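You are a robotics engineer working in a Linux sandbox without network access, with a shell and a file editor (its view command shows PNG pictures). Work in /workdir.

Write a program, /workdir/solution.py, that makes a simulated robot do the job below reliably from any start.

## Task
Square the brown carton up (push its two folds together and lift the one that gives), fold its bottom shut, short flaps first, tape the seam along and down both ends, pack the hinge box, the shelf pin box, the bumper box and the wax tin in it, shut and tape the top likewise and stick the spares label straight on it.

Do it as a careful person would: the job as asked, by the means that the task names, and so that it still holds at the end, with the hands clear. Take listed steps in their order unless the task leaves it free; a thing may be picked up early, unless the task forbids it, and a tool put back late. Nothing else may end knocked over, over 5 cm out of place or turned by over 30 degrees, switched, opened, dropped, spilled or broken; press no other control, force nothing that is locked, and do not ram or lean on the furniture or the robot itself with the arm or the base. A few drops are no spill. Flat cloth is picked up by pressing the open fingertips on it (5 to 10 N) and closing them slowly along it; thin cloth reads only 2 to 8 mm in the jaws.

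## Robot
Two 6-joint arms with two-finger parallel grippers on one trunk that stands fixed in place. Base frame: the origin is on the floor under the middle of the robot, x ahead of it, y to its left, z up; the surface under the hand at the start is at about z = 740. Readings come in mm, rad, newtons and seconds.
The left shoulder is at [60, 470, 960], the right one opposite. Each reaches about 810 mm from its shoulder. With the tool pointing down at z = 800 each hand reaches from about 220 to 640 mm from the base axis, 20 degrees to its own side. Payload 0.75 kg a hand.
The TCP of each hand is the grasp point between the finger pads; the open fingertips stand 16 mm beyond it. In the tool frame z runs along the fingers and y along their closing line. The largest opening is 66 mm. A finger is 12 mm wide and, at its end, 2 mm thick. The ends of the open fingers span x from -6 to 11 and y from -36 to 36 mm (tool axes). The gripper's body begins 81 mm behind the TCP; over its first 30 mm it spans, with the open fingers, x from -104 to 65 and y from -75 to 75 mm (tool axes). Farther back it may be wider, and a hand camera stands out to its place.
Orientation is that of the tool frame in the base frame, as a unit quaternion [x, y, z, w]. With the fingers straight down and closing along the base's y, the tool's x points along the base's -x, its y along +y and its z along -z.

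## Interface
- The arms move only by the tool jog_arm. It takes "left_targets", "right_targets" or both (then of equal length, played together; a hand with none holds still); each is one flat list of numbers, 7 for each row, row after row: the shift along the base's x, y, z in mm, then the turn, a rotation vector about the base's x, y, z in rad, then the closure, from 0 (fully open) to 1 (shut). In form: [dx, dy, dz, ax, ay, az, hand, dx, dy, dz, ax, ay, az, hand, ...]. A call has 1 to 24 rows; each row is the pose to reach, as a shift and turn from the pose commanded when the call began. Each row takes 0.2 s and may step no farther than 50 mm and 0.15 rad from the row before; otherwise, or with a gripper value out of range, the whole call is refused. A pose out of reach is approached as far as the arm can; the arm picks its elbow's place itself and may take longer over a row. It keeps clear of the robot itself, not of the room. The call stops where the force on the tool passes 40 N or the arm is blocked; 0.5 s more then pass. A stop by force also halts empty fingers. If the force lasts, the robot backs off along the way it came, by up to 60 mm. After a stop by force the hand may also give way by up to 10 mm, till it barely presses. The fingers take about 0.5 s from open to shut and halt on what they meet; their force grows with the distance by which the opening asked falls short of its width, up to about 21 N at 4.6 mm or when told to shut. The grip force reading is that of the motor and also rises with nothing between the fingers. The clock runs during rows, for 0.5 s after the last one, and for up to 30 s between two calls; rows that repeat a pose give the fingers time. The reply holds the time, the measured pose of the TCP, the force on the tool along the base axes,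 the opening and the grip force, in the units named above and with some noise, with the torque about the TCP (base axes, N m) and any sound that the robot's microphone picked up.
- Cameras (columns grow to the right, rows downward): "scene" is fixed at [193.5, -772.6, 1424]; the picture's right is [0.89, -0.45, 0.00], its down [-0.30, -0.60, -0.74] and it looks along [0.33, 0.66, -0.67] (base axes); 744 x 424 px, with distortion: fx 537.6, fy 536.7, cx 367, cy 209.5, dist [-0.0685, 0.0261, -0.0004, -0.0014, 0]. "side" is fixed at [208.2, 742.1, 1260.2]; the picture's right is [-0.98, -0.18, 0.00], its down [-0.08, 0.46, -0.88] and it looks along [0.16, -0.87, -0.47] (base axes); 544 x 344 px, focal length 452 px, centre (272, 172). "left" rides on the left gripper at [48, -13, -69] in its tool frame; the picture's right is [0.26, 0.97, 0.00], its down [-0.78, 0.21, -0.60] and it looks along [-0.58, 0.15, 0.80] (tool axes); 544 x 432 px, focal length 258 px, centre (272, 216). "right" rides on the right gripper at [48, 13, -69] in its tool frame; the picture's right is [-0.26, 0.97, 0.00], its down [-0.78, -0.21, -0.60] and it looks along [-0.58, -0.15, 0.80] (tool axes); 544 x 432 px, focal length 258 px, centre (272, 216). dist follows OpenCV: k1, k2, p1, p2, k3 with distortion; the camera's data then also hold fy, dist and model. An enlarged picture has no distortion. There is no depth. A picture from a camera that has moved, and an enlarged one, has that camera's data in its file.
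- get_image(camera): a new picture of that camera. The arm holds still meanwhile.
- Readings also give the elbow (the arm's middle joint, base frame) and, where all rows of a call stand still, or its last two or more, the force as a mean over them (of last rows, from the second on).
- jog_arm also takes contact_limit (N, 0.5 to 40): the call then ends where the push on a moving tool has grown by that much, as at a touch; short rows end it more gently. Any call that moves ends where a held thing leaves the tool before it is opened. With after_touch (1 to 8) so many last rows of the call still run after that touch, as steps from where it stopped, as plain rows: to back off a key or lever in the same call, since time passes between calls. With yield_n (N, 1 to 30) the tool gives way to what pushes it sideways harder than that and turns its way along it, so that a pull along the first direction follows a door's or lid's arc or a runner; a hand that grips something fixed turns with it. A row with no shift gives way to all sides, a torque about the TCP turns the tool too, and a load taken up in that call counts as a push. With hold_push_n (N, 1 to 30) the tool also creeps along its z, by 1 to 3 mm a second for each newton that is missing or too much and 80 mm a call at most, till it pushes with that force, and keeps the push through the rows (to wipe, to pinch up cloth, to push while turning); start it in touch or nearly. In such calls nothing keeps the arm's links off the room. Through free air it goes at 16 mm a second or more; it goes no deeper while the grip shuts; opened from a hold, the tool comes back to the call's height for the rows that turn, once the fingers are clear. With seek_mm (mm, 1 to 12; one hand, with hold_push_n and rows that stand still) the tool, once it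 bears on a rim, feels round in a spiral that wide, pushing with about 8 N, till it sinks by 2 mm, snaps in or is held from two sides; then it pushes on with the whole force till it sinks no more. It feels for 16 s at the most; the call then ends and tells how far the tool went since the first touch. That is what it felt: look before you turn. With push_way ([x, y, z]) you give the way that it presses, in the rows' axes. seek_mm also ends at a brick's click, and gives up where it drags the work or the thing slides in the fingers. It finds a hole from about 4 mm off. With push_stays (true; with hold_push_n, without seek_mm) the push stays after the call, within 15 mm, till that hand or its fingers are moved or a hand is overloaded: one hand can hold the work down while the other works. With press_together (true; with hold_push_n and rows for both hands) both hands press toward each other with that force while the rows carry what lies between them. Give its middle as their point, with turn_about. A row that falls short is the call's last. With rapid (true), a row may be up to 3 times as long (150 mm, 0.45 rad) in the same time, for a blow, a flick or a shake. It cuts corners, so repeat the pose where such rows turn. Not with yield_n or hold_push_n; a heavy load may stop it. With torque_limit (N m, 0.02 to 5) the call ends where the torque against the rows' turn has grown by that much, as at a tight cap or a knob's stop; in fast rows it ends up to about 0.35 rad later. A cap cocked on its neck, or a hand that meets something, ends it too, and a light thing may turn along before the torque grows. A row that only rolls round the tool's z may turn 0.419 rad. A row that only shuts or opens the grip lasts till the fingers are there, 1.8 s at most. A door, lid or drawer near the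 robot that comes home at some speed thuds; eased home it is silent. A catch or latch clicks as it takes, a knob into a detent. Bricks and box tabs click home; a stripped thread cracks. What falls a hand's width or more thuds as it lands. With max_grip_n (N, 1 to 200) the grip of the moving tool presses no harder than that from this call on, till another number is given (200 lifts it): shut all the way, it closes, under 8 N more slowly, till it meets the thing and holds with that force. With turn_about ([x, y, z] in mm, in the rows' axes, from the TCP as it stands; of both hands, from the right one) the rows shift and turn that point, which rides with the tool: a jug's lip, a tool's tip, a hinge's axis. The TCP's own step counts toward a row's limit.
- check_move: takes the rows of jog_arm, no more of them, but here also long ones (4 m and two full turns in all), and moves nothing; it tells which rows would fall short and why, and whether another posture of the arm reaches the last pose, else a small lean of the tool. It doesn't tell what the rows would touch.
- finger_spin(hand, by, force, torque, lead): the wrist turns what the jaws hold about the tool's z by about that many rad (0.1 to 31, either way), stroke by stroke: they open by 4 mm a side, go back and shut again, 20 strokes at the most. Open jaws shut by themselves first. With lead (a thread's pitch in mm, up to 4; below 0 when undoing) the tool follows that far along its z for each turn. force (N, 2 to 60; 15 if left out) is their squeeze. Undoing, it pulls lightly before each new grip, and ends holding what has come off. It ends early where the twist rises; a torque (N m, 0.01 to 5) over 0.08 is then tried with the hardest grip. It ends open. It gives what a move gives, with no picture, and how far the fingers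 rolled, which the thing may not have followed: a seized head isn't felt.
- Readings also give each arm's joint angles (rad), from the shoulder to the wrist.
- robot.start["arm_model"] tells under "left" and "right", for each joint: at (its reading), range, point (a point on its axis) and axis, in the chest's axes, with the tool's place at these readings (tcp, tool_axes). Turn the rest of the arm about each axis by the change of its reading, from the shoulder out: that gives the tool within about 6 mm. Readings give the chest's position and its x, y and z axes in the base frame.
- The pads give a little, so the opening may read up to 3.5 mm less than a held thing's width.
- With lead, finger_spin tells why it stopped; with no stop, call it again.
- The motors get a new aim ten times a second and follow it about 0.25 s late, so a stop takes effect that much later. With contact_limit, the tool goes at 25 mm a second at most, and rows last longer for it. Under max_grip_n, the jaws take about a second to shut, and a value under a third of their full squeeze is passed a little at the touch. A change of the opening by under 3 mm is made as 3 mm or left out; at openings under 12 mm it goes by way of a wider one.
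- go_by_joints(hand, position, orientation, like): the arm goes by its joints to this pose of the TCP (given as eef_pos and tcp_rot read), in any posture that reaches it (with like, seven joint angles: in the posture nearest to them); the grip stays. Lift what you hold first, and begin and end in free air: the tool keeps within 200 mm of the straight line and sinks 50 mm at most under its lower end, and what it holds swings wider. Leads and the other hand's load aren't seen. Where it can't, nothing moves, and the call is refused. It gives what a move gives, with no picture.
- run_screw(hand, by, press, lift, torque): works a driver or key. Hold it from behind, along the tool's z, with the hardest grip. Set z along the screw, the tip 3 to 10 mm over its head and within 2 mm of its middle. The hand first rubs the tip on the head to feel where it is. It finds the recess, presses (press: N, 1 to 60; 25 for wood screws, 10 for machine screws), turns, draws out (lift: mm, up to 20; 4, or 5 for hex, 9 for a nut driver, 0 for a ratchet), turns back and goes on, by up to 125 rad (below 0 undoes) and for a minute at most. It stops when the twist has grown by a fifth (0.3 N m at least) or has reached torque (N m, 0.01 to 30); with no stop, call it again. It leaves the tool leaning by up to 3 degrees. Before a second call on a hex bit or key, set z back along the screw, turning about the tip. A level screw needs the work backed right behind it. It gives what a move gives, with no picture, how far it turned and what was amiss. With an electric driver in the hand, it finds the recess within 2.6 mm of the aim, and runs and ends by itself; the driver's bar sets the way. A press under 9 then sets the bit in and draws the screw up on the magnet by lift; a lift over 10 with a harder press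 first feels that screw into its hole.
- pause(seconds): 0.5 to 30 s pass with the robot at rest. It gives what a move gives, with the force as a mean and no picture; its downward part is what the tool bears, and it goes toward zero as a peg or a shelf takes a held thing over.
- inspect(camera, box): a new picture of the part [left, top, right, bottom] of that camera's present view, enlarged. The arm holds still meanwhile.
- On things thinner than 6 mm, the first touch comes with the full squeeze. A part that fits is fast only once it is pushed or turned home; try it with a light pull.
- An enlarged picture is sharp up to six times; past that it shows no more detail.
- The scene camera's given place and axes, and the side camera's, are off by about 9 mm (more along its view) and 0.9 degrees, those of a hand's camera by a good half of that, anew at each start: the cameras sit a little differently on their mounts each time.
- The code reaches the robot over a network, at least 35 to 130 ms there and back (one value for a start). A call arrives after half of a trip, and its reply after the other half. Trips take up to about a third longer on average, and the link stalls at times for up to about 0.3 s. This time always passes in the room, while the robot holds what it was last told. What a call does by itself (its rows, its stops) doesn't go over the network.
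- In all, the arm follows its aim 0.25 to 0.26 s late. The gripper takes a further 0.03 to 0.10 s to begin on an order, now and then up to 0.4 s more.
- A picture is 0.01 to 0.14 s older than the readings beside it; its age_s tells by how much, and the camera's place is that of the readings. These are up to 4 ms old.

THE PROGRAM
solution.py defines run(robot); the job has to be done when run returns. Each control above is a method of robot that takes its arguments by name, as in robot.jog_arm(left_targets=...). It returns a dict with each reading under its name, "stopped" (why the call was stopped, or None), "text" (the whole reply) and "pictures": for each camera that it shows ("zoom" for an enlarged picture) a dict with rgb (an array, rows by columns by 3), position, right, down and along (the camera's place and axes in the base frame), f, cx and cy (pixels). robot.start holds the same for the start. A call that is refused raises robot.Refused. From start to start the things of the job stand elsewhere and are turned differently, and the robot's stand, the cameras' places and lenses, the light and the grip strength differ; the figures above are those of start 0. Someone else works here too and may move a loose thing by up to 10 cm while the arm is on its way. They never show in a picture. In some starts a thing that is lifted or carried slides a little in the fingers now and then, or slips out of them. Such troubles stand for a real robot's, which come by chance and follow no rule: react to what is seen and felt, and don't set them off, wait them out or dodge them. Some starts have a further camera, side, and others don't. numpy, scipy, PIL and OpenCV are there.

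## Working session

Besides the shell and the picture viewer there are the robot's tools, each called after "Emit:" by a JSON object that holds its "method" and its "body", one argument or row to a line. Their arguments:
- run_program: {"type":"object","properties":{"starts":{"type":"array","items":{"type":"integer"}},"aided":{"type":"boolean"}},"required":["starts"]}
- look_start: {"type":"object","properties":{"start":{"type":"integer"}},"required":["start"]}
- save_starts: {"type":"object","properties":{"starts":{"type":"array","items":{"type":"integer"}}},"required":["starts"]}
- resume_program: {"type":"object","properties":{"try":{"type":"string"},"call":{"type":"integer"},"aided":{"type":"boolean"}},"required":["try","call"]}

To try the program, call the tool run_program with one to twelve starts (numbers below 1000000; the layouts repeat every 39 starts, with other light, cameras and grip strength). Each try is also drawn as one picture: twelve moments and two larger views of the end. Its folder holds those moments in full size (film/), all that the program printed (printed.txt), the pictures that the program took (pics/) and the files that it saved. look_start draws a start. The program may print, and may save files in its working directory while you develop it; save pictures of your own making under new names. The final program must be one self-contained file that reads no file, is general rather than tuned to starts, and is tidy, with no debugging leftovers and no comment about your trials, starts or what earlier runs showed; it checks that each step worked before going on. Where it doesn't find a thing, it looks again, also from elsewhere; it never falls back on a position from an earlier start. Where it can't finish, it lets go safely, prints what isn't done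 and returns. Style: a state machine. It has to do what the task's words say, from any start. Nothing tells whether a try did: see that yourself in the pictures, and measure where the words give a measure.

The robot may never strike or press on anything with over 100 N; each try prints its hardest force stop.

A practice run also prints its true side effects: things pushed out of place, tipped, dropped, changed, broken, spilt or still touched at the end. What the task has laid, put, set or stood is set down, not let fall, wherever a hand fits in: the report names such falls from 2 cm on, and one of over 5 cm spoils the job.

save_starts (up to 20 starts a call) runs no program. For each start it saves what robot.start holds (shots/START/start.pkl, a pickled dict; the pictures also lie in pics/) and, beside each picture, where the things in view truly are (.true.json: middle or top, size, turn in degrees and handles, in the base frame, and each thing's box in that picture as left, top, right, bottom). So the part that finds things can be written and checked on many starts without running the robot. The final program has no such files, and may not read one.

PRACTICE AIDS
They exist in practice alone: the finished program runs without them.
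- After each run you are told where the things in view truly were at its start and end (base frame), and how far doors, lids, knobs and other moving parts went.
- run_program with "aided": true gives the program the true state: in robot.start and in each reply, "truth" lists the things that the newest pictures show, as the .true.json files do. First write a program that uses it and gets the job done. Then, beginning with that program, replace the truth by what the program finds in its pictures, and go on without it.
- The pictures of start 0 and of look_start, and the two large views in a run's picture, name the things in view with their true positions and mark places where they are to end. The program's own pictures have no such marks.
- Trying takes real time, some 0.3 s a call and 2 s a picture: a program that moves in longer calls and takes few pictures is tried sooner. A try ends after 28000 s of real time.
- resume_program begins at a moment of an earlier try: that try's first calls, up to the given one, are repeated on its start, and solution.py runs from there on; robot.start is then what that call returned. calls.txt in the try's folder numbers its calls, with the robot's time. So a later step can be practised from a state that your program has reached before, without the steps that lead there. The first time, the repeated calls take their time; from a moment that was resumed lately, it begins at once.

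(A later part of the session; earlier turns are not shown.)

```bash
cd /workdir && cat src/e_prepare.py src/i_pack.py
```

```text
# ------------------------------------------------------------ getting ready

class Preparing(Worker):
    """The states that find the things and make room for the carton."""

    SURVEY = {  # postures that show the table from many sides
        LEFT: ((0.75, 0.19, 1.22, 0.4, 1.49, 0.61), (-0.1, 0.23, 2.28, 1.41, 1.31, -0.13),
               (0.34, 0.32, 1.9, 1.64, 0.67, 1.56), (1.36, -0.31, 2.4, -0.98, 0.89, 0.16),
               (1.35, 0.79, 0.96, -0.97, 0.92, 2.54), (1, 0.91, 0.7, -0.27, 0.77, 1.64),
               (1.32, 0.79, 0.99, -0.76, 1.37, 0.74), (0.8, 0.68, 0.88, -0.1, 1.52, -0.93),
               (1.6, 0.86, 0.84, -1.1, 1.68, -2.26), (0.53, 0.13, 1.25, 0.3, 1.77, 0.52)),
        RIGHT: ((0.34, -0.04, 1.48, 0.4, 1.7, 0.28), (-0.42, 0.42, 1.91, 1.5, 1.22, 1.64),
                (0.16, -0.16, 2.52, 1.86, 0.82, 0.3), (0.66, -0.15, 2.5, 1.8, 0.48, -0.72),
                (0.64, 0.06, 2.13, 0.64, 0.36, -1.66), (1.14, 0.82, 0.76, -0.55, 1.58, 0.76),
                (1.31, 0.86, 0.92, -1.05, 1.89, -0.25), (1.28, 0.84, 0.9, -1.21, 1.63, -2.04),
                (1.03, 0.83, 0.79, -0.67, 1.3, -2.56), (-0.06, -0.06, 1.47, 0.05, 1.88, -0.06))}

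    def __init__(self, robot):
        super().__init__(robot)
        self.flat, self.carton, self.feeder, self.label, self.gun = Flat(), Carton(), Feeder(), Label(), Gun()
        self.goods = [Good("hinge box", "blue", 100, 52, 40), Good("wax tin", "yellow", 54, 54, 34, True),
                      Good("shelf pin box", "red", 70, 45, 30), Good("bumper box", "green", 75, 48, 25)]
        self.things = [self.flat, self.carton, self.feeder, self.gun, *self.goods]
        self.views, self.points, self.table = [], None, None
        self.failures, self.progress = Counter(), None
        self.tape = np.zeros(len(Carton.PIECES), bool)
        self.pressed = np.zeros(len(Carton.PIECES))  # from 2 on, a piece counts as taped even if it does not look so
        self.former = None  # the carton as it was before it was turned
        self.packed, self.sealed = [], False
        self.carrying = None  # the hand, the good, the hold, and where the good was taken
        self.lost = None  # a thing that is not where it should be
        self.bench = self.station = None  # where the carton is squared up, and where it stands to be shut

    def calibrate(self):
        """Look at the table from many postures, and work the errors of the arms out."""
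        self.park(*HANDS)
        change = len(self.views) * vec(0.003, -0.002, 0, 0, 0, 0.003)
        for h in HANDS:
            for q in self.SURVEY[h]:
                self.sweep({h: [vec(*q) + change]})
                self.views.append(self.view(h))
            self.sweep({h: [self.PARK]})
        self.points = calibrate(self.views)
        for h, arm in self.arms.items():
            arm.table_tone = table_tone([view for view in self.views if view.arm is arm])
        return self.survey

    def survey(self):
        self.table = Table(self.views)
        overviews = [self.views[i] for i in (0, 9, -10, -1)]
        things = [self.flat, self.feeder, self.gun, *self.goods]
        for thing in things:
            if not (thing.search(overviews, self.table) or thing.search(self.views, self.table)):
                self.find(thing)
        level(self.arms.values(), self.points, [self.flat, self.feeder, *self.goods])
        for view in self.views:
            view.settle()
        self.table = Table(self.views)
        for thing in things:
            thing.refit(overviews)
        self.views = []
        return self.lay_out

    def find(self, thing):
        """Look for a thing about where it was last, and then all over the table, from one place after another."""
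        if thing.place is not None:
            target = thing.pose()[0]
            for h, tilts in itertools.product(HANDS if target[1] > -100 else HANDS[::-1], ((15, 25, 35), (40, 50))):
                azimuth = heading(self.arms[h].shoulder - target)
                self.make_way(h)
                with suppress(Failure):
                    views = self.look(target, 340, {h: [(azimuth + a, tilt) for tilt in tilts for a in (0, 35, -35)]})
                    if thing.search(views, self.table, near=280):
                        return
        for i in (0, 9, 5, 6):
            views = []
            for h in HANDS:
                self.make_way(h)
                with suppress(Failure):
                    self.travel({h: vec(*self.SURVEY[h][i])}, 0)
                    views.append(self.view(h))
            if views and any(thing.search(part, self.table) for part in (views, views[:1], views[1:])):
                return
        raise Failure(f"the {thing.name} is not to be found")

    def confirm(self, thing, view, within=20):
        """Bring a thing's place up to date from a close view; False if it has moved."""
        before = thing.place
        if not (thing.refit([view]) or thing.search([view], self.table, near=130)):
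            self.lost = thing
            raise Failure(f"the {thing.name} is not where it was")
        if thing in self.goods and self.flat.place is not None:
            on_flat = distances(thing.boxes()[0].points(20), self.flat.boxes()).min() < -2
            thing.foot = TABLE + 11 * on_flat
            thing.refit([view])
        return np.linalg.norm((thing.place - before)[:2]) < within and abs(wrap(thing.place[2] - before[2], 180)) < within

    def reach(self, hand, thing, way):
        """Lower the open hand round a thing, after a last look that it is still there. way() gives the poses."""
        self.place({hand: way()[1]}, 1.5)
        high = way()[0]
        if not self.confirm(thing, self.view(hand), 9):
            self.move({hand: [high]})
            raise Failure(f"the {thing.name} has been moved")
        _, above, grasp = way()[:3]
        self.place({hand: above}, 1.5, 1)
        self.move({hand: [blend(above, grasp, 0.3)]}, 15)
        self.move({hand: [grasp]}, 15, contact_limit=14)
        if apart(self.pose(hand), grasp)[0] > 9:
            raise Failure(f"the fingers do not get round the {thing.name}")
        if apart(self.pose(hand), grasp)[0] > 2.5:
            self.move({hand: [grasp]})

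    # Moving the goods

    def holds(self, good):
        """Poses of the hand in a good's frame, the upright ones first."""
        for pitch, roll in ((0, 0), (17, 0), (-17, 0), (30, 0), (-27, 0), (43, 0), (17, 12), (17, -12), (35, 12), (35, -12)):
            for yaw in range(0, 360, 30 if good.is_round else 180):
                R = rz(yaw) @ rx(roll) @ lean(-EX, pitch)
                lowest = (finger_points(good.size[1]) @ R.T)[:, 2].min()
                yield max(good.size[2] - 12, 5 - lowest) * EZ, R

    def approach(self, good, hold, place=None):
        grasp = held(good.pose(place), hold)
        return [shifted(grasp, 130 * unit(EZ - grasp[1][:, 2])), shifted(grasp, 44 * EZ), grasp]

    def take(self, hand, good, hold):
        """Grip a good that the hand hovers over."""
        arm = self.arms[hand]
        arm.grip = 0
        self.reach(hand, good, lambda: self.approach(good, hold))
        self.grip({hand: 1}, max_grip_n=16)
        if not self.has(hand, good):
            raise Failure(f"the {good.name} is not in the grip")
        arm.load, arm.carried = 1.2 * EZ, (good.bulk[0].points(25) - hold[0]) @ hold[1]
        self.carrying, good.place, good.foot = (hand, good, hold, good.place), None, TABLE

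    def has(self, hand, good):
        return -5 < self.opening(hand) - good.size[1] < 5

    def carry(self, way, step, **options):
        """Move the hand that holds a good, and make sure that it still does."""
        hand, good, *_ = self.carrying
        self.move({hand: way}, step, **options)
        if not self.has(hand, good):
            raise Failure(f"the {good.name} has slipped out of the grip")

    def let_go(self, place, way):
        """Open the hand on its good, which stands at a place, and draw it back along a way."""
        hand, good, *_ = self.carrying
        self.arms[hand].unload()
        self.carrying, good.place = None, vec(*place)
        self.move({hand: [self.arms[hand].aim]}, free=False)
        self.grip({hand: closure(good.size[1] + 10)}, max_grip_n=200)
        self.move({hand: way}, step=25)

    def carriage(self, good, hold, place, height):
        """The way from where a good is to a place on the table."""
        start, end = held(good.pose(), hold), held(good.pose(place), hold)
        return [start, shifted(start, height * EZ), shifted(end, height * EZ), end]

    def plan_transfer(self, hand, good, places):
        """A hold, a place and a carrying height that bring a good to the first of these places that works."""
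        arm, boxes = self.arms[hand], self.obstacles(good, self.flat)
        best = 0, None
        for hold in self.holds(good):
            mark, Q = self.rate(hand, self.approach(good, hold), boxes, 0)
            if mark <= best[0]:
                continue
            for place in places:
                path = np.linspace(good.bulk[0].moved(*good.pose()).points(25), good.boxes(place)[0].points(25), 12)
                height = next(z for z in (12, 28, 52, 88) if z == 88 or distances(path + z * EZ, self.obstacles(good)).min() > 8)
                way = [*self.carriage(good, hold, place, height), *self.approach(good, hold, place)[1::-1]]
                both = min(mark, self.rate(hand, way, boxes, closure(good.size[1] + 12), Q[-1])[0])
                if both > best[0]:
                    best = both, (hold, place, height, Q[0])
                if both > min(0.8, mark - 0.1):
                    break
            if best[0] > 0.7:
                break
        return best[1]

    def transfer(self, hand, good, places):
        """Move a good to one of these places; False if this hand cannot."""
        for _ in range(3):
            plan = self.plan_transfer(hand, good, places)
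            if not plan:
                return False
            hold, place, height, q = plan
            self.make_way(hand)
            self.travel({hand: q}, 0)
            if self.confirm(good, self.view(hand)):
                break
        else:
            raise Failure(f"the {good.name} does not stay in its place")
        self.take(hand, good, hold)
        self.carry([shifted(self.arms[hand].aim, height * EZ), shifted(held(good.pose(place), hold), height * EZ)], 25)
        self.set_down(place)
        return True

    def set_down(self, place):
        hand, good, hold, _ = self.carrying
        *away, down = self.approach(good, hold, place)
        self.place({hand: shifted(down, 7 * EZ)}, 2.5, 1, step=15)
        self.carry([shifted(down, -EZ)], 4, free=False)
        self.let_go(place, away[::-1])
        self.confirm(good, self.view(hand))

    def put_back(self):
        """Take the good that is being carried back to where it was."""
        hand, good, hold, origin = self.carrying
        self.withdraw(hand)
        self.make_way(hand)
        self.travel(self.choose([0], lambda _: {hand: self.approach(good, hold, origin)})[1])
        self.carry(self.approach(good, hold, origin)[1:2], 25)
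        self.set_down(origin)
        return self.assess

    def make_way(self, hand):
        """Get the other hand out of the way."""
        self.park(LEFT if hand == RIGHT else RIGHT)

    def free_places(self, good, xs, ys, yaws, room=()):
        """Places on the table where a good fits with room for the fingers, the nearest first."""
        boxes, found = [*self.obstacles(good), *room], []
        reach = good.bulk[0].points(25)
        for place in corners(xs, ys, yaws):
            p, R = good.pose(place)
            if (self.table.inside(p + 0.8 * reach @ R.T).min() > 0 and distances(p + reach @ R.T, boxes).min() > 10
                    and distances(p + corners((-15, 15), (-good.size[1] / 2, good.size[1] / 2), (20,)) @ R.T, boxes).min() > 24):
                found.append(place)
        return sorted(found, key=lambda place: np.linalg.norm((place - good.place)[:2])
                      + 0.3 * abs(wrap(place[2] - good.place[2], 360)))

    def work_room(self):
        """The part of the table that the carton and the hands need."""
        fold = Box.spanning((-150, 150), (-206, 275), (0, 100))
        return [Box.spanning((0, self.station[0] + 175), (-500, 85), (TABLE, TABLE + 100)),
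                *(fold.moved(*self.flat.pose(place)) for place in (self.flat.place, self.bench))]

    def clear(self):
        """Set the goods aside that are in the way."""
        room = self.work_room()
        crowding = [good for good in self.goods if distances(good.boxes()[0].points(15), room).min() < 0]
        if not crowding:
            return self.drag
        for good in sorted(crowding, key=lambda good: -good.place[1]):
            yaws = [good.place[2]] if good.is_round else range(0, 360, 30)
            places = self.free_places(good, np.arange(220, 500, 15), np.arange(110, 440, 15), yaws, room)
            if self.transfer(LEFT, good, places[:40]):
                return self.clear
        for good in crowding:
            if self.transfer(RIGHT, good, self.free_places(good, np.arange(280, 400, 15), (0, 20, 40), range(0, 360, 30))):
                return self.clear
        raise Failure("no room is to be made for the carton")


# --------------------------------------------------------------------- packing

class Packing(Taping):
    """The states that pack the goods. They are stacked under the seam, clear of the short flaps as these are bent in."""

    STACK = ((15, 0), (50, 40), (-23, 40), (-20, 70))  # for each good: its x in the carton, and its height over the floor

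    def unpacked(self):
        return [good for good in self.goods if good not in self.packed]

    def slot(self, good, twist):
        """A good's pose in the stack."""
        x, z = self.STACK[self.goods.index(good)]
        return held(self.carton.pose(), (vec(x, 0, z - 48.8), rz(twist)))

    def descent(self, good, hold, twist):
        """The hand's way from over the mouth down to a good's slot."""
        p, R = self.slot(good, twist)
        return [held((vec(*p[:2], TABLE + 208), R), hold), held((p, R), hold)]

    def ascent(self, good, hold, place=None):
        """The hand's way up with a good, at last leaning toward its shoulder."""
        p, R = held(good.pose(place), hold)
        tilt = turn(0.35 * np.cross(EZ, unit((self.arms[RIGHT].shoulder - p) * (1, 1, 0))))
        return [(p, R), (p + 95 * EZ, R), (p + 220 * EZ, tilt @ R)]

    def entries(self, good):
        """The holds and twists with which the right hand finds room in the carton, and their marks."""
        found, boxes = [], self.obstacles(good)
        for hold in self.holds(good):
            twist = heading(hold[1][:, 1] * (1, -1, 1)) + 90
            if abs(hold[1][2, 1]) < 0.05:
                found += [(self.rate(RIGHT, self.descent(good, hold, t), boxes, closure(good.size[1] + 10))[0], hold, t)
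                          for t in (twist, twist + 180)]
        best = max(mark for mark, *_ in found)
        return [entry for entry in found if entry[0] > max(0, min(0.6, best - 0.2))]

    def plan_packing(self, good, entries, place):
        """The mark of the best way to pack a good from a place, its hold and twist, and the posture to begin in."""
        best, boxes = (-1, None, None, None), self.obstacles(good)
        for _, hold, twist in entries:
            way = [*self.approach(good, hold, place), *self.ascent(good, hold, place), self.descent(good, hold, twist)[0]]
            mark, Q = self.rate(RIGHT, way, boxes, 0)
            if mark > best[0]:
                best = mark, hold, twist, Q[0]
            if mark > 0.8:
                break
        return best

    def relay(self):
        """With the left hand, bring the next good to where the right one can take it."""
        good = self.unpacked()[0]
        entries, wall = self.entries(good), self.carton.point(0, 124, 0)[1]
        places = self.free_places(good, np.arange(240, 440, 25), wall + vec(85, 100, 115),
                                  [good.place[2]] if good.is_round else range(0, 360, 30))
        rated = []
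        for place in sorted(places, key=lambda place: np.linalg.norm(place[:2] - (280, wall)) + abs(wrap(place[2], 180)) / 2):
            rated.append((self.plan_packing(good, entries, place)[0], place))
            if sum(mark > 0.7 for mark, _ in rated) >= 8:
                break
        places = [place for mark, place in sorted(rated, key=lambda item: -min(item[0], 0.7)) if mark > 0.2]
        if self.transfer(LEFT, good, places[:20]):
            return self.pack
        for other in sorted(self.unpacked()[1:], key=lambda other: np.linalg.norm((other.place - good.place)[:2])):
            room = [Box.spanning((0, 700), (-500, wall + 190), (TABLE, TABLE + 100)),
                    Box.spanning((-110, 110), (-110, 110), (0, 100)).moved(*good.pose())]
            places = self.free_places(other, np.arange(220, 500, 20), np.arange(110, 440, 20), [other.place[2]], room)
            if distances(other.boxes()[0].points(15), room).min() < 0 and self.transfer(LEFT, other, places[:40]):
                return self.relay
        raise Failure(f"the {good.name} cannot be brought within reach")

    def pack(self):
        """Set the next good on the stack."""
        good = self.unpacked()[0]
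        mark, hold, twist, posture = self.plan_packing(good, self.entries(good), good.place)
        if mark < 0.05:
            return self.relay
        self.make_way(RIGHT)
        self.travel({RIGHT: posture}, 0)
        if not self.confirm(good, self.view(RIGHT)):
            return self.pack
        self.take(RIGHT, good, hold)
        self.carry([*self.ascent(good, hold, self.carrying[3])[1:], self.descent(good, hold, twist)[0]], 25)
        over, down = self.descent(good, hold, twist)
        self.place({RIGHT: over}, 3)
        self.carry([shifted(down, 10 * EZ)], 20, contact_limit=14)
        self.place({RIGHT: shifted(down, 8 * EZ)}, tries=1)
        self.carry([shifted(down, -EZ)], 4, free=False)
        p, R = self.slot(good, twist)
        good.foot = p[2]
        self.let_go((*p[:2], heading(R[:, 0])), [shifted(down, 45 * EZ), over])
        if not good.refit(self.look(p, 330, {RIGHT: itertools.product((-120, -90, -150), (15, 22))})):
            self.lost = good
            raise Failure(f"the {good.name} is not on the stack")
        self.stow(good)
        return self.assess

    def stow(self, good):
        """Count a good as packed. From then on it goes where the carton goes."""
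        self.packed.append(good)
        if not self.unpacked():
            self.things = [thing for thing in self.things if thing not in self.goods]
```

```bash
cd /workdir && cat dev.py dry.py e0.py mk.sh sm.py
```

```text
import pickle,time,os
np.set_printoptions(precision=1,suppress=True,linewidth=220)
_log=[]; _trace=[]
def print(*a):
    if LOUD: __import__('builtins').print(*a); return
    if not _log: _log.append(open('log.txt','w'))
    _log[0].write(' '.join(map(str,a))+'\n'); _log[0].flush()
LOUD=__name__=='solution' and 'dry' in ''.join(__import__('sys').argv[:1]) or __import__('sys').argv[:1]==['x']
class Counted:
    def __init__(s,robot,n): s.r,s.n,s.start,s.Refused,s.truth,s.fresh,s.clock=robot,n,robot.start,robot.Refused,{},set(),0
    def __getattr__(s,k):
        if k=='r' or k.startswith('__'): raise AttributeError(k)
        f=getattr(s.r,k)
        def g(**a):
            r=f(**a); s.n+=1; s.clock=r.get('clock',s.clock)
            if r.get('truth'): s.fresh={t['name'] for t in r['truth']}; s.truth.update({t['name']:t for t in r['truth']})
            if r.get('stopped'): print('  #%d STOP'%s.n,r['stopped'][:130])
            for l in r.get('text','').split('\n'):
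                if l.startswith('heard'): print('  #%d'%s.n,l[:90])
            return r
        return g
def part(b,n): return b.robot.truth.get('brown carton '+n)
def cstate(b):
    o=[]
    for n,t in sorted(b.robot.truth.items()):
        if n not in b.robot.fresh: continue
        if n=='brown carton' and t['tilt']%90>2 and t['tilt']%90<88: o.append('tilt%.0f'%t['tilt'])
        elif n.startswith('brown carton') and 'now' in t and (n.endswith('left wall') or abs(t['now'])>2.5 and 'flap' in n): o.append(''.join(w[0] if w!='bottom' else 'B' for w in n.split()[2:])+f"={t['now']:.0f}")
    try:
        l,r=vec(*part(b,'left wall')['centre']),vec(*part(b,'right wall')['centre'])
        if l[1]<r[1]: l,r=r,l
        o.insert(0,'c%s y%.1f'%(((l+r)/2).round().astype(int).tolist(),heading(l-r)-90))
    except TypeError: pass
    return ' '.join(o)
def pr(b,tag='',hs=HANDS,extra=''):
    print('  #%d'%b.robot.n,tag,*['%s%s F%s'%(h[0],(b.pose(h)[0]).round().astype(int).tolist(),b.force(h).round().astype(int).tolist()) for h in hs],cstate(b),extra)
TRUE={'tape gun':'red tape gun'}
def compare(b,thing):
    t=b.robot.truth.get(TRUE.get(thing.name,thing.name))
    if thing.name=='flat carton' and 'brown carton' in b.robot.truth:
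        t=dict(b.robot.truth['brown carton']); a=np.radians(t['yaw']); t['centre']=vec(*t['centre'])+85*vec(np.cos(a),np.sin(a),0)
    if t is None or thing.place is None: return '%s %s'%(thing.name,thing.place)
    return '%s %s err %s %.0f'%(thing.name.split()[0],thing.place.round().astype(int).tolist(),(thing.place[:2]-t['centre'][:2]).round(1),0 if len(thing.yaws)==1 else wrap(thing.place[2]-t['yaw'],90))
def unfold(b,views):
    "the right wall, top and left wall of a shut carton, rectified from each view"
    c=b.carton
    if c.lying or c.long.min()<75: return
    S=np.arange(-230,230.); X=np.arange(-95,95.); p,R=c.pose()
    g=np.dstack(np.broadcast_arrays(X[:,None],np.clip(S,-123.8,123.8)[None],52.5-np.maximum(abs(S)-123.8,0)[None]))
    print('   taped',''.join('.#'[int(k)] for k in c.taped(views)))
    im=np.vstack([v.from_above(v.rgb,p+g@R.T) for v in views]); im[:5,10::20]=255
    cv2.imwrite('top_%d.png'%b.robot.n,im[...,::-1])
def dump(name,views,*rest):
    views=[copy.copy(v) for v in views]
    for v in views: v.shares,v.known,v.lit=None,{},None
    pickle.dump((views,*rest),open(name,'wb'))
class Dev(Job):
    VERBOSE=(); now=''; SPLIT={}
    def read(s,reply):
        r=super().read(reply)
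        if hasattr(s.robot,'n') and 'left_opening' in reply and not LOUD:
            if not _trace: _trace.append(open('trace.txt','w'))
            I=lambda v:','.join(str(int(round(x))) for x in v); o=[]
            for h in getattr(s,'moved',HANDS):
                p,R=s.pose(h); t=getattr(s,'target',{}).get(h)
                o.append('%s[%s]%s F[%s] o%.0f'%(h[0],I(p),'' if t is None else ' e[%s]'%I(p-s.arms[h].pose(t)[0]),I(s.force(h)),s.opening(h)))
            T=s.robot.truth; name=s.carrying[1].name if getattr(s,'carrying',0) else 'red tape gun' if getattr(s,'gun',0) and s.gun.hold is not None else 'spares label' if 'label' in s.now else getattr(s,'watch','')
            _trace[0].write('#%d %s %s %s %s\n'%(s.robot.n,s.now,' '.join(o),cstate(s),'%s%s[%s] y%.0f t%.0f'%('' if name in s.robot.fresh else '~',name[:5],I(T[name]['centre']),T[name].get('yaw',0),T[name].get('tilt',0)) if name in T else '')); _trace[0].flush()
        return r
    def follow(s,tracks,*a,**k):
        s.target={h:Q[-1] for h,Q in tracks.items()}; s.tracks=tracks
        try: return super().follow(tracks,*a,**k)
        finally: s.target=s.tracks={}
    def play(s,commands,**k):
        s.moved=list(commands); n=len(next(iter(commands.values()))); step=s.SPLIT.get(s.now,n)
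        if step>=n: return super().play(commands,**k)
        T=getattr(s,'tracks',{})
        for i in range(0,n,step):
            s.target={h:Q[min(i+step,len(Q))-1] for h,Q in T.items()}; super().play({h:Q[i:i+step] for h,Q in commands.items()},**k)
    def see_carton(s,*a,**k):
        c0=copy.copy(s.carton),s.former; look=s.look; s.look=lambda *a,**k:(setattr(s,'last',look(*a,**k)) or s.last)
        try: v=super().see_carton(*a,**k); unfold(s,v); return v
        finally:
            del s.look; dump('see_%d.pkl'%s.robot.n,s.last,c0,s.table,cstate(s))
            c=s.carton; print('  #%d seen'%s.robot.n,c.place,'sh %.0f'%c.shear,c.short.round(),c.long.round(),np.round(getattr(s,'marks',0),2).tolist(),'| true',cstate(s))
    def pack(s):
        g=s.unpacked()[0]
        try: return super().pack()
        finally:
            if g in s.packed: print('  packed',compare(s,g),s.robot.truth[g.name]['centre'],s.robot.truth[g.name].get('tilt'))
    def stick_label(s):
        try: return super().stick_label()
        finally: print('  label in hand',getattr(s.label,'debug',0),s.robot.truth.get('spares label'))
    def confirm(s,thing,view,*a):
        s.watch=TRUE.get(thing.name,thing.name); r=super().confirm(thing,view,*a); print('  #%d confirm'%s.robot.n,r,compare(s,thing)); return r
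    def check_gun(s):
        v=s.view; s.view=lambda h:(s.kept.append(v(h)) or s.kept[-1]); s.kept=[]
        try: super().check_gun()
        finally:
            del s.view; t=s.robot.truth.get('red tape gun')
            if t and s.kept:
                p,R=held(s.pose(RIGHT),inverse(s.gun.hand())); print('  #%d hold'%s.robot.n,s.gun.hold,'centre err',p+R@vec(0,0,29)-t['centre'],'tilt %.0f/%.0f yaw %.0f/%.0f'%(np.degrees(np.arccos(R[2,2])),t['tilt'],heading(R[:,0]),t['yaw']))
                pickle.dump((s.kept[-1],t,s.gun.hold),open('gun_%d.pkl'%s.robot.n,'wb'))
            s.kept=[]
    def move(s,ways,*a,**k):
        r=super().move(ways,*a,**k)
        if s.now in s.VERBOSE: pr(s,'',list(ways))
        return r
class Any(pickle.Unpickler):
    def find_class(s,m,n): return globals()[n] if m in('<run_path>','solution') else type(n,(),{}) if m=='__main__' else super().find_class(m,n)
def register():
    import sys,types
    sys.modules.setdefault(__name__,types.ModuleType(__name__)).__dict__.update(globals())
def defaults(b):
    register()
    f=Job(type('R',(),{'start':b.reply})())
    for k,v in f.__dict__.items(): b.__dict__.setdefault(k,v)
    for n in ('carton','gun','feeder','label'):
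        for k,v in getattr(f,n).__dict__.items(): getattr(b,n).__dict__.setdefault(k,v)
def start(robot,ck=None):
    if ck:
        import glob
        n,state,d=Any(open(glob.glob('/workdir/runs/%s*/ck_%s.pkl'%ck)[0],'rb')).load()
        b=Dev.__new__(Dev); b.__dict__.update(d); b.robot=Counted(robot,n); b.progress=None; defaults(b); b.read(robot.start)
        if robot.start.get('truth'): b.robot.truth={t['name']:t for t in robot.start['truth']}
        return b,getattr(b,state)
    register(); b=Dev(Counted(robot,0)); return b,b.calibrate
def save(b,state):
    d={k:v for k,v in b.__dict__.items() if k not in('robot','last') and not callable(v)}; d['reply']={k:v for k,v in d['reply'].items() if k!='pictures'}
    pickle.dump((b.robot.n,state.__name__,d),open('ck_%d.pkl'%b.robot.n,'wb'))
def drive(b,state,stop=(),most=110,catch=True):
    while state and (most:=most-1)>=0:
        b.now=state.__name__
        if b.now not in('calibrate','survey'): save(b,state)
        print('== #%d t=%.0f cpu %.0f %s'%(b.robot.n,b.robot.clock,time.process_time(),b.now))
        if b.now in stop: break
        if b.now=='lay_out': print('  ',' | '.join(compare(b,t) for t in b.things if t is not b.carton),'front',b.table.front)
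        state=b.step(state) if catch else state()
        if max(b.failures.values(),default=0)>=b.MOST_FAILURES: b.give_up(); break
        if b.now=='lay_out': print('   station',b.station,'bench',b.bench)
def surveyed(robot):
    "skip the calibration on a start that has one on file"
    import glob
    for f in glob.glob('/workdir/v/sv*.pkl'):
        n,state,d=Any(open(f,'rb')).load()
        if np.abs(vec(*d['reply']['left_joint angles'])-robot.start['left_joint angles']).max()<.01 and np.abs(vec(*d['reply']['right_joint angles'])-robot.start['right_joint angles']).max()<.01:
            b=Dev.__new__(Dev); b.__dict__.update(d); b.robot=Counted(robot,0); b.read(robot.start); b.now=''; defaults(b)
            for a in b.arms.values(): b.rebase(a)
            b.park(*HANDS); return b,b.lay_out
def true_gun(b):
    "true roller place in the true carton's frame, slant and cant"
    from scipy.optimize import least_squares
    t=b.robot.truth['red tape gun']; c=vec(*t['centre']); h=vec(*t['handles'][0])-c
    p0,R0=held(b.pose(RIGHT),inverse(b.gun.hand()))
    def res(r):
        R=turn(r)@R0
        return [*(R@vec(-86.5,-18,0)*0+R@HV-h),(np.degrees(np.arccos(R[2,2]))-t['tilt'])*1.5,*(r*2)]
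    R=turn(least_squares(res,ZERO).x)@R0
    C,yaw=true_carton(b); Y=rz(yaw); Rc=Y.T@R
    return (c+R@(Gun.ROLLER-vec(0,0,29))-C)@Y-52.5*EZ,np.degrees(np.arctan2(Rc[1,0],-Rc[2,0])),np.degrees(np.arcsin(Rc[2,2])),np.degrees(np.arcsin(Rc[1,2]))
HV=vec(-94,-18,0)
def true_carton(b):
    "true centre and yaw of a standing carton from the parts in view"
    T=b.robot.truth; best=None
    for p,q,o in (('',' back wall',0),(' left wall',' right wall',90),(' front bottom flap',' back bottom flap',0),(' front top flap',' back top flap',0),(' left bottom flap',' right bottom flap',90)):
        p,q='brown carton'+p,'brown carton'+q
        if p in T and q in T and (best is None or not best[0]) and abs(T[p].get('now',0)-T[q].get('now',0))*('flap' in p)<4:
            u,w=vec(*T[p]['centre']),vec(*T[q]['centre']); f=p in b.robot.fresh and q in b.robot.fresh
            if best is None or f: best=f,(u+w)/2,wrap(heading(u-w)-o,180)
    if best is None: return b.carton.pose()[0],b.carton.place[2]
    best[1][2]=b.carton.pose()[0][2]
    return best[1:]
def prg(b,tag=''):
    p,R=held(b.pose(RIGHT),inverse(b.gun.hand())); c,Y=b.carton.pose(); tr,s,cant,toe=true_gun(b)
    print('  #%d'%b.robot.n,tag,'est',((p+R@Gun.ROLLER-c)@Y-52.5*EZ).round(),'true',tr.round(),'s%.0f c%.0f t%.0f'%(s,cant,toe),'F',b.force(RIGHT).round(),b.force(LEFT).round()[2],true_carton(b)[0][:2],'%.1f'%true_carton(b)[1])
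# dry.py SOURCE [first] [stop]: run the states with ideal kinematics and no pictures. SOURCE: cal set number or run/ck
import sys,glob,pickle,time
__name__='solution'
import types; M=sys.modules['solution']=types.ModuleType('solution')
exec('\n'.join(open(f).read() for f in sorted(glob.glob('/workdir/src/*.py'))+['/workdir/dev.py']),M.__dict__); globals().update({k:v for k,v in M.__dict__.items() if not k.startswith('__')})
class Fake:
    n=0; clock=0; truth={}; fresh=set()
class Dry(Job):
    quiet=False; width=None; laid=np.zeros(18,bool)
    def follow(s,tracks,forces=None,free=True,rest=1,**o):
        for h,Q in tracks.items():
            a=s.arms[h]; m=min((np.array(Q)-a.LIMITS[0]).min(),(a.LIMITS[1]-np.array(Q)).min())
            if m<0.03 and not s.quiet: print('     margin',h,round(m,2),Q[-1])
            a.q=np.array(Q[-1]); a.goal=a.command=a.q
        s.robot.clock+=.2*len(Q)+.7; s.robot.n+=1
    def play(s,*a,**k): s.robot.clock+=1
    def wait(s,t): s.robot.clock+=t
    def view(s,h): s.robot.clock+=3; return None
    def opening(s,h): return 66*(1-s.arms[h].grip)
    def short_angle(s,h): return 170
    def check_gun(s):
        s.arms[RIGHT].grip=2/3; Gun.refit_hold=lambda *a:True; super().check_gun()
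    def grip(s,c,**k): super().grip({h:2/3 if s.now=='fetch_gun' and v==1 else v for h,v in c.items()},**k)
    def has(s,h,g): return True
    def has_gun(s): return True
    def confirm(s,t,v,*a): return True
    def heard(s,x): return 1
    def see_carton(s,*a):
        s.former=None; return super().see_carton(*a)
    def lay_tape(s):
        r=super().lay_tape(); s.laid[:10]=True; return r
    def spin(s):
        r=super().spin(); s.laid=s.laid[::-1] if s.carton.place[2]==0 else s.laid; return r
    def fold_long(s):
        s.laid=np.zeros(18,bool); Carton.taped=lambda c,v,e=1:s.laid.copy(); return super().fold_long()
    def plan_standing(s,*a):
        r=super().plan_standing(*a)
        if s.now=='stand' and (r[0]<.5 or not s.quiet): print('     stand %.2f'%r[0],s.carton.place.round(),s.station)
        return r
    def plan_packing(s,g,e,p):
        r=super().plan_packing(g,e,p)
        if s.now=='pack' and r[0]>.05 and (r[0]<.5 or not s.quiet or max(x[0] for x in e)<.5): print('     pack %s %.2f'%(g.name,r[0]),np.round([x[0] for x in e][:5],2).tolist(),'pitch %.0f'%np.degrees(np.arccos(-r[1][1][2,2])))
        return r
    def choose(s,options,way_of,boxes=(),grip=None,least=-.1):
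        import inspect; who=inspect.stack()[1].function
        o,q=super().choose(options,way_of,boxes,grip,least); m=[round(float(s.rate(h,w,boxes,grip)[0]),2) for h,w in way_of(o).items()]
        if min(m)<.5 or not s.quiet and who!='look': print('     %s %s %s'%(who,str(o)[:50].replace('\n',''),m))
        return o,q
    def plan_squaring(s,*a):
        r=super().plan_squaring(*a)
        if s.now!='lay_out' and r[1]: print('     square %.2f'%r[0],r[1][2:])
        return r
    def transfer(s,h,g,places):
        p=g.place; r=super().transfer(h,g,places)
        if not s.quiet or not r: print('     transfer',h,g.name,p.round(),'->',g.place.round() if r else 'NO',len(places))
        return r
def surveyed(s):
    f=f'/workdir/v/sv{s}.pkl'
    if not glob.glob(f):
        D,T,S=pickle.load(open(f'/workdir/runs/080_start{s}/cal.pkl','rb'))
        Fake.start=S; b=Dry(Fake())
        for h,q,c in D: b.arms[h].q=q; b.views.append(View(b.arms[h],c,66))
        b.points=calibrate(b.views)
        for h,arm in b.arms.items(): arm.table_tone=table_tone([v for v in b.views if v.arm is arm]); arm.q=arm.goal=arm.command=b.PARK
        b.survey(); b.robot.truth={t['name']:t for t in T}
        print(' | '.join(compare(b,t) for t in b.things if t is not b.carton),b.table.front)
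        pickle.dump((0,'lay_out',{k:v for k,v in b.__dict__.items() if k!='robot'}),open(f,'wb'))
    return f
def load(src):
    f=surveyed(src) if src.isdigit() else src if src.endswith('.pkl') else glob.glob('/workdir/runs/%s*/ck_%s.pkl'%tuple(src.split('/')))[0]
    n,state,d=Any(open(f,'rb')).load(); b=Dry(type('F',(Fake,),{'start':d['reply']})()); b.__dict__.update(d); defaults(b); return b,state
def dry(b,state,stop=None):
    Thing.refit=lambda s,v,st=None:(st and setattr(s,'place',st[0])) or True; Carton.refit=lambda s,*a,**k:True; Carton.taped=lambda *a:np.zeros(18,bool); Label.refit_hold=lambda *a:True
    state=getattr(b,state)
    while state and state.__name__!=stop:
        b.now=state.__name__; t=time.time()
        if not b.quiet: print('  ',b.now,'t=%.0f'%b.robot.clock)
        state=state()
        if b.now=='lay_out': print('     flat',b.flat.place.round(),'move',(b.bench-b.flat.place).round(),'station',b.station.round())
        if time.time()-t>6: print('     cpu %s %.0f'%(b.now,time.time()-t))
if sys.argv[0].endswith('dry.py'):
    args=[a for a in sys.argv[1:] if a!='-q']; Dry.quiet='-q' in sys.argv
    for src in args[0].split(','):
        b,state=load(src); print('=====',src)
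        try: dry(b,state,args[1] if len(args)>1 else None)
        except Failure as f: print('   FAIL in',b.now,f)
def run(robot):
    b,s=start(robot)
    drive(b,s,most=150)
    print('END failures',dict(+b.failures))
#!/bin/bash
cat src/*.py dev.py e.py > solution.py; date +%T
# sm.py RUN: one paragraph for each start
import sys,glob,re
for d in sorted(glob.glob('/workdir/runs/%s_start*'%sys.argv[1]),key=lambda d:int(d.split('start')[1])):
    L=open((glob.glob(d+'/log.txt')+[d+'/printed.txt'])[0]).read().split('\n'); seq=[];odd=[];n=0
    for l in L:
        m=re.match(r'== #(\d+) t=(\d+) cpu \d+ (\w+)',l)
        if m:
            n=m[1]
            if m[3] not in('assess','calibrate','survey','lay_out','lay_tape','return_gun'): seq.append(m[3])
        elif l and not l.startswith(' '): odd.append('#%s %s'%(n,l[:110]))
        elif 'STOP' in l or 'confirm False' in l or re.search('heard(?!: (rip|snap)(, rip|, snap)*$)',l): odd.append(l.strip()[:80])
    s=' '.join(seq)
    for a,b in (('fold_short fold_long check_seam fetch_gun','SHUT'),('hold_seam check_seam fetch_gun','T'),('spin spin','SS'),('pack relay pack','rP'),('drag crack square stand','UP'),('fetch_label stick_label finish','L')): s=s.replace(a,b)
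    print(d.split('_')[-1],'#'+str(n),s[:330]); print('    '+'\n    '.join(odd[:int(sys.argv[2]) if len(sys.argv)>2 else 7]))
```

```bash
cd /workdir && time python3 t5.py 5 14 30
```

```text
    -9.762488973012807 [295.6 -90.1 857.6] [ 0.9 -0.3 -0.3] [174.2 -98.8 819.4] -9.762488973012807 [ 35.  75. -97.]
    -4.239492867713807 [273.9 -84.  876.1] [ 0.9 -0.3 -0.3] [179.8 -82.2 828.8] -4.239492867713807 [ 17.5  75.  -72. ]
The carton is packed, taped and labelled; the label is 0 degrees off the seam.
5 [ 350. -155.] ((-15, -1, 66), 0.89) across True spot 90 gap 20 low -10
    -13.58546761186949 [288.6 -90.1 857.6] [ 0.9 -0.3 -0.3] [167.2 -98.8 819.4] -13.58546761186949 [ 35.  75. -97.]
    -5.696297114123695 [266.9 -84.  876.1] [ 0.9 -0.3 -0.3] [177.1 -65.3 827.3] -5.696297114123695 [  0.  75. -72.]
The carton is packed, taped and labelled; the label is 0 degrees off the seam.
5 [ 383. -155.] ((-15, -1, 66), 0.89) across True spot 50 gap 26 low -14
The carton is packed, taped and labelled; the label is 0 degrees off the seam.
14 [ 350. -155.] ((-45, 1, 72), 0.93) across False spot 10 gap 23 low -2
    -13.58546761186949 [288.6 -90.1 857.6] [ 0.9 -0.3 -0.3] [167.2 -98.8 819.4] -13.58546761186949 [ 35.  75. -97.]
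    -5.6962971141234675 [266.9 -84.  876.1] [ 0.9 -0.3 -0.3] [177.1 -65.3 827.3] -5.6962971141234675 [ -0.  75. -72.]
The carton is packed, taped and labelled; the label is 0 degrees off the seam.
14 [ 383. -155.] ((-15, -1, 72), 0.95) across True spot 50 gap 26 low -14
    -4.856552492414039 [300.7 -73.2 857.3] [ 0.8 -0.5 -0.3] [179.1 -55.  823.2] -4.856552492414039 [ 35.  75. -97.]
The carton is packed, taped and labelled; the label is 0 degrees off the seam.
30 [ 350. -155.] ((-30, -1, 72), 0.98) across True spot 90 gap 15 low -5
    -9.803595684699303 [293.7 -73.2 857.3] [ 0.8 -0.5 -0.3] [172.1 -55.  823.2] -9.803595684699303 [ 35.  75. -97.]
The carton is packed, taped and labelled; the label is 0 degrees off the seam.
30 [ 383. -155.] ((-30, -1, 72), 0.98) across True spot 50 gap 23 low -10
real	0m3.965s
user	0m4.051s
sys	0m0.088s
```

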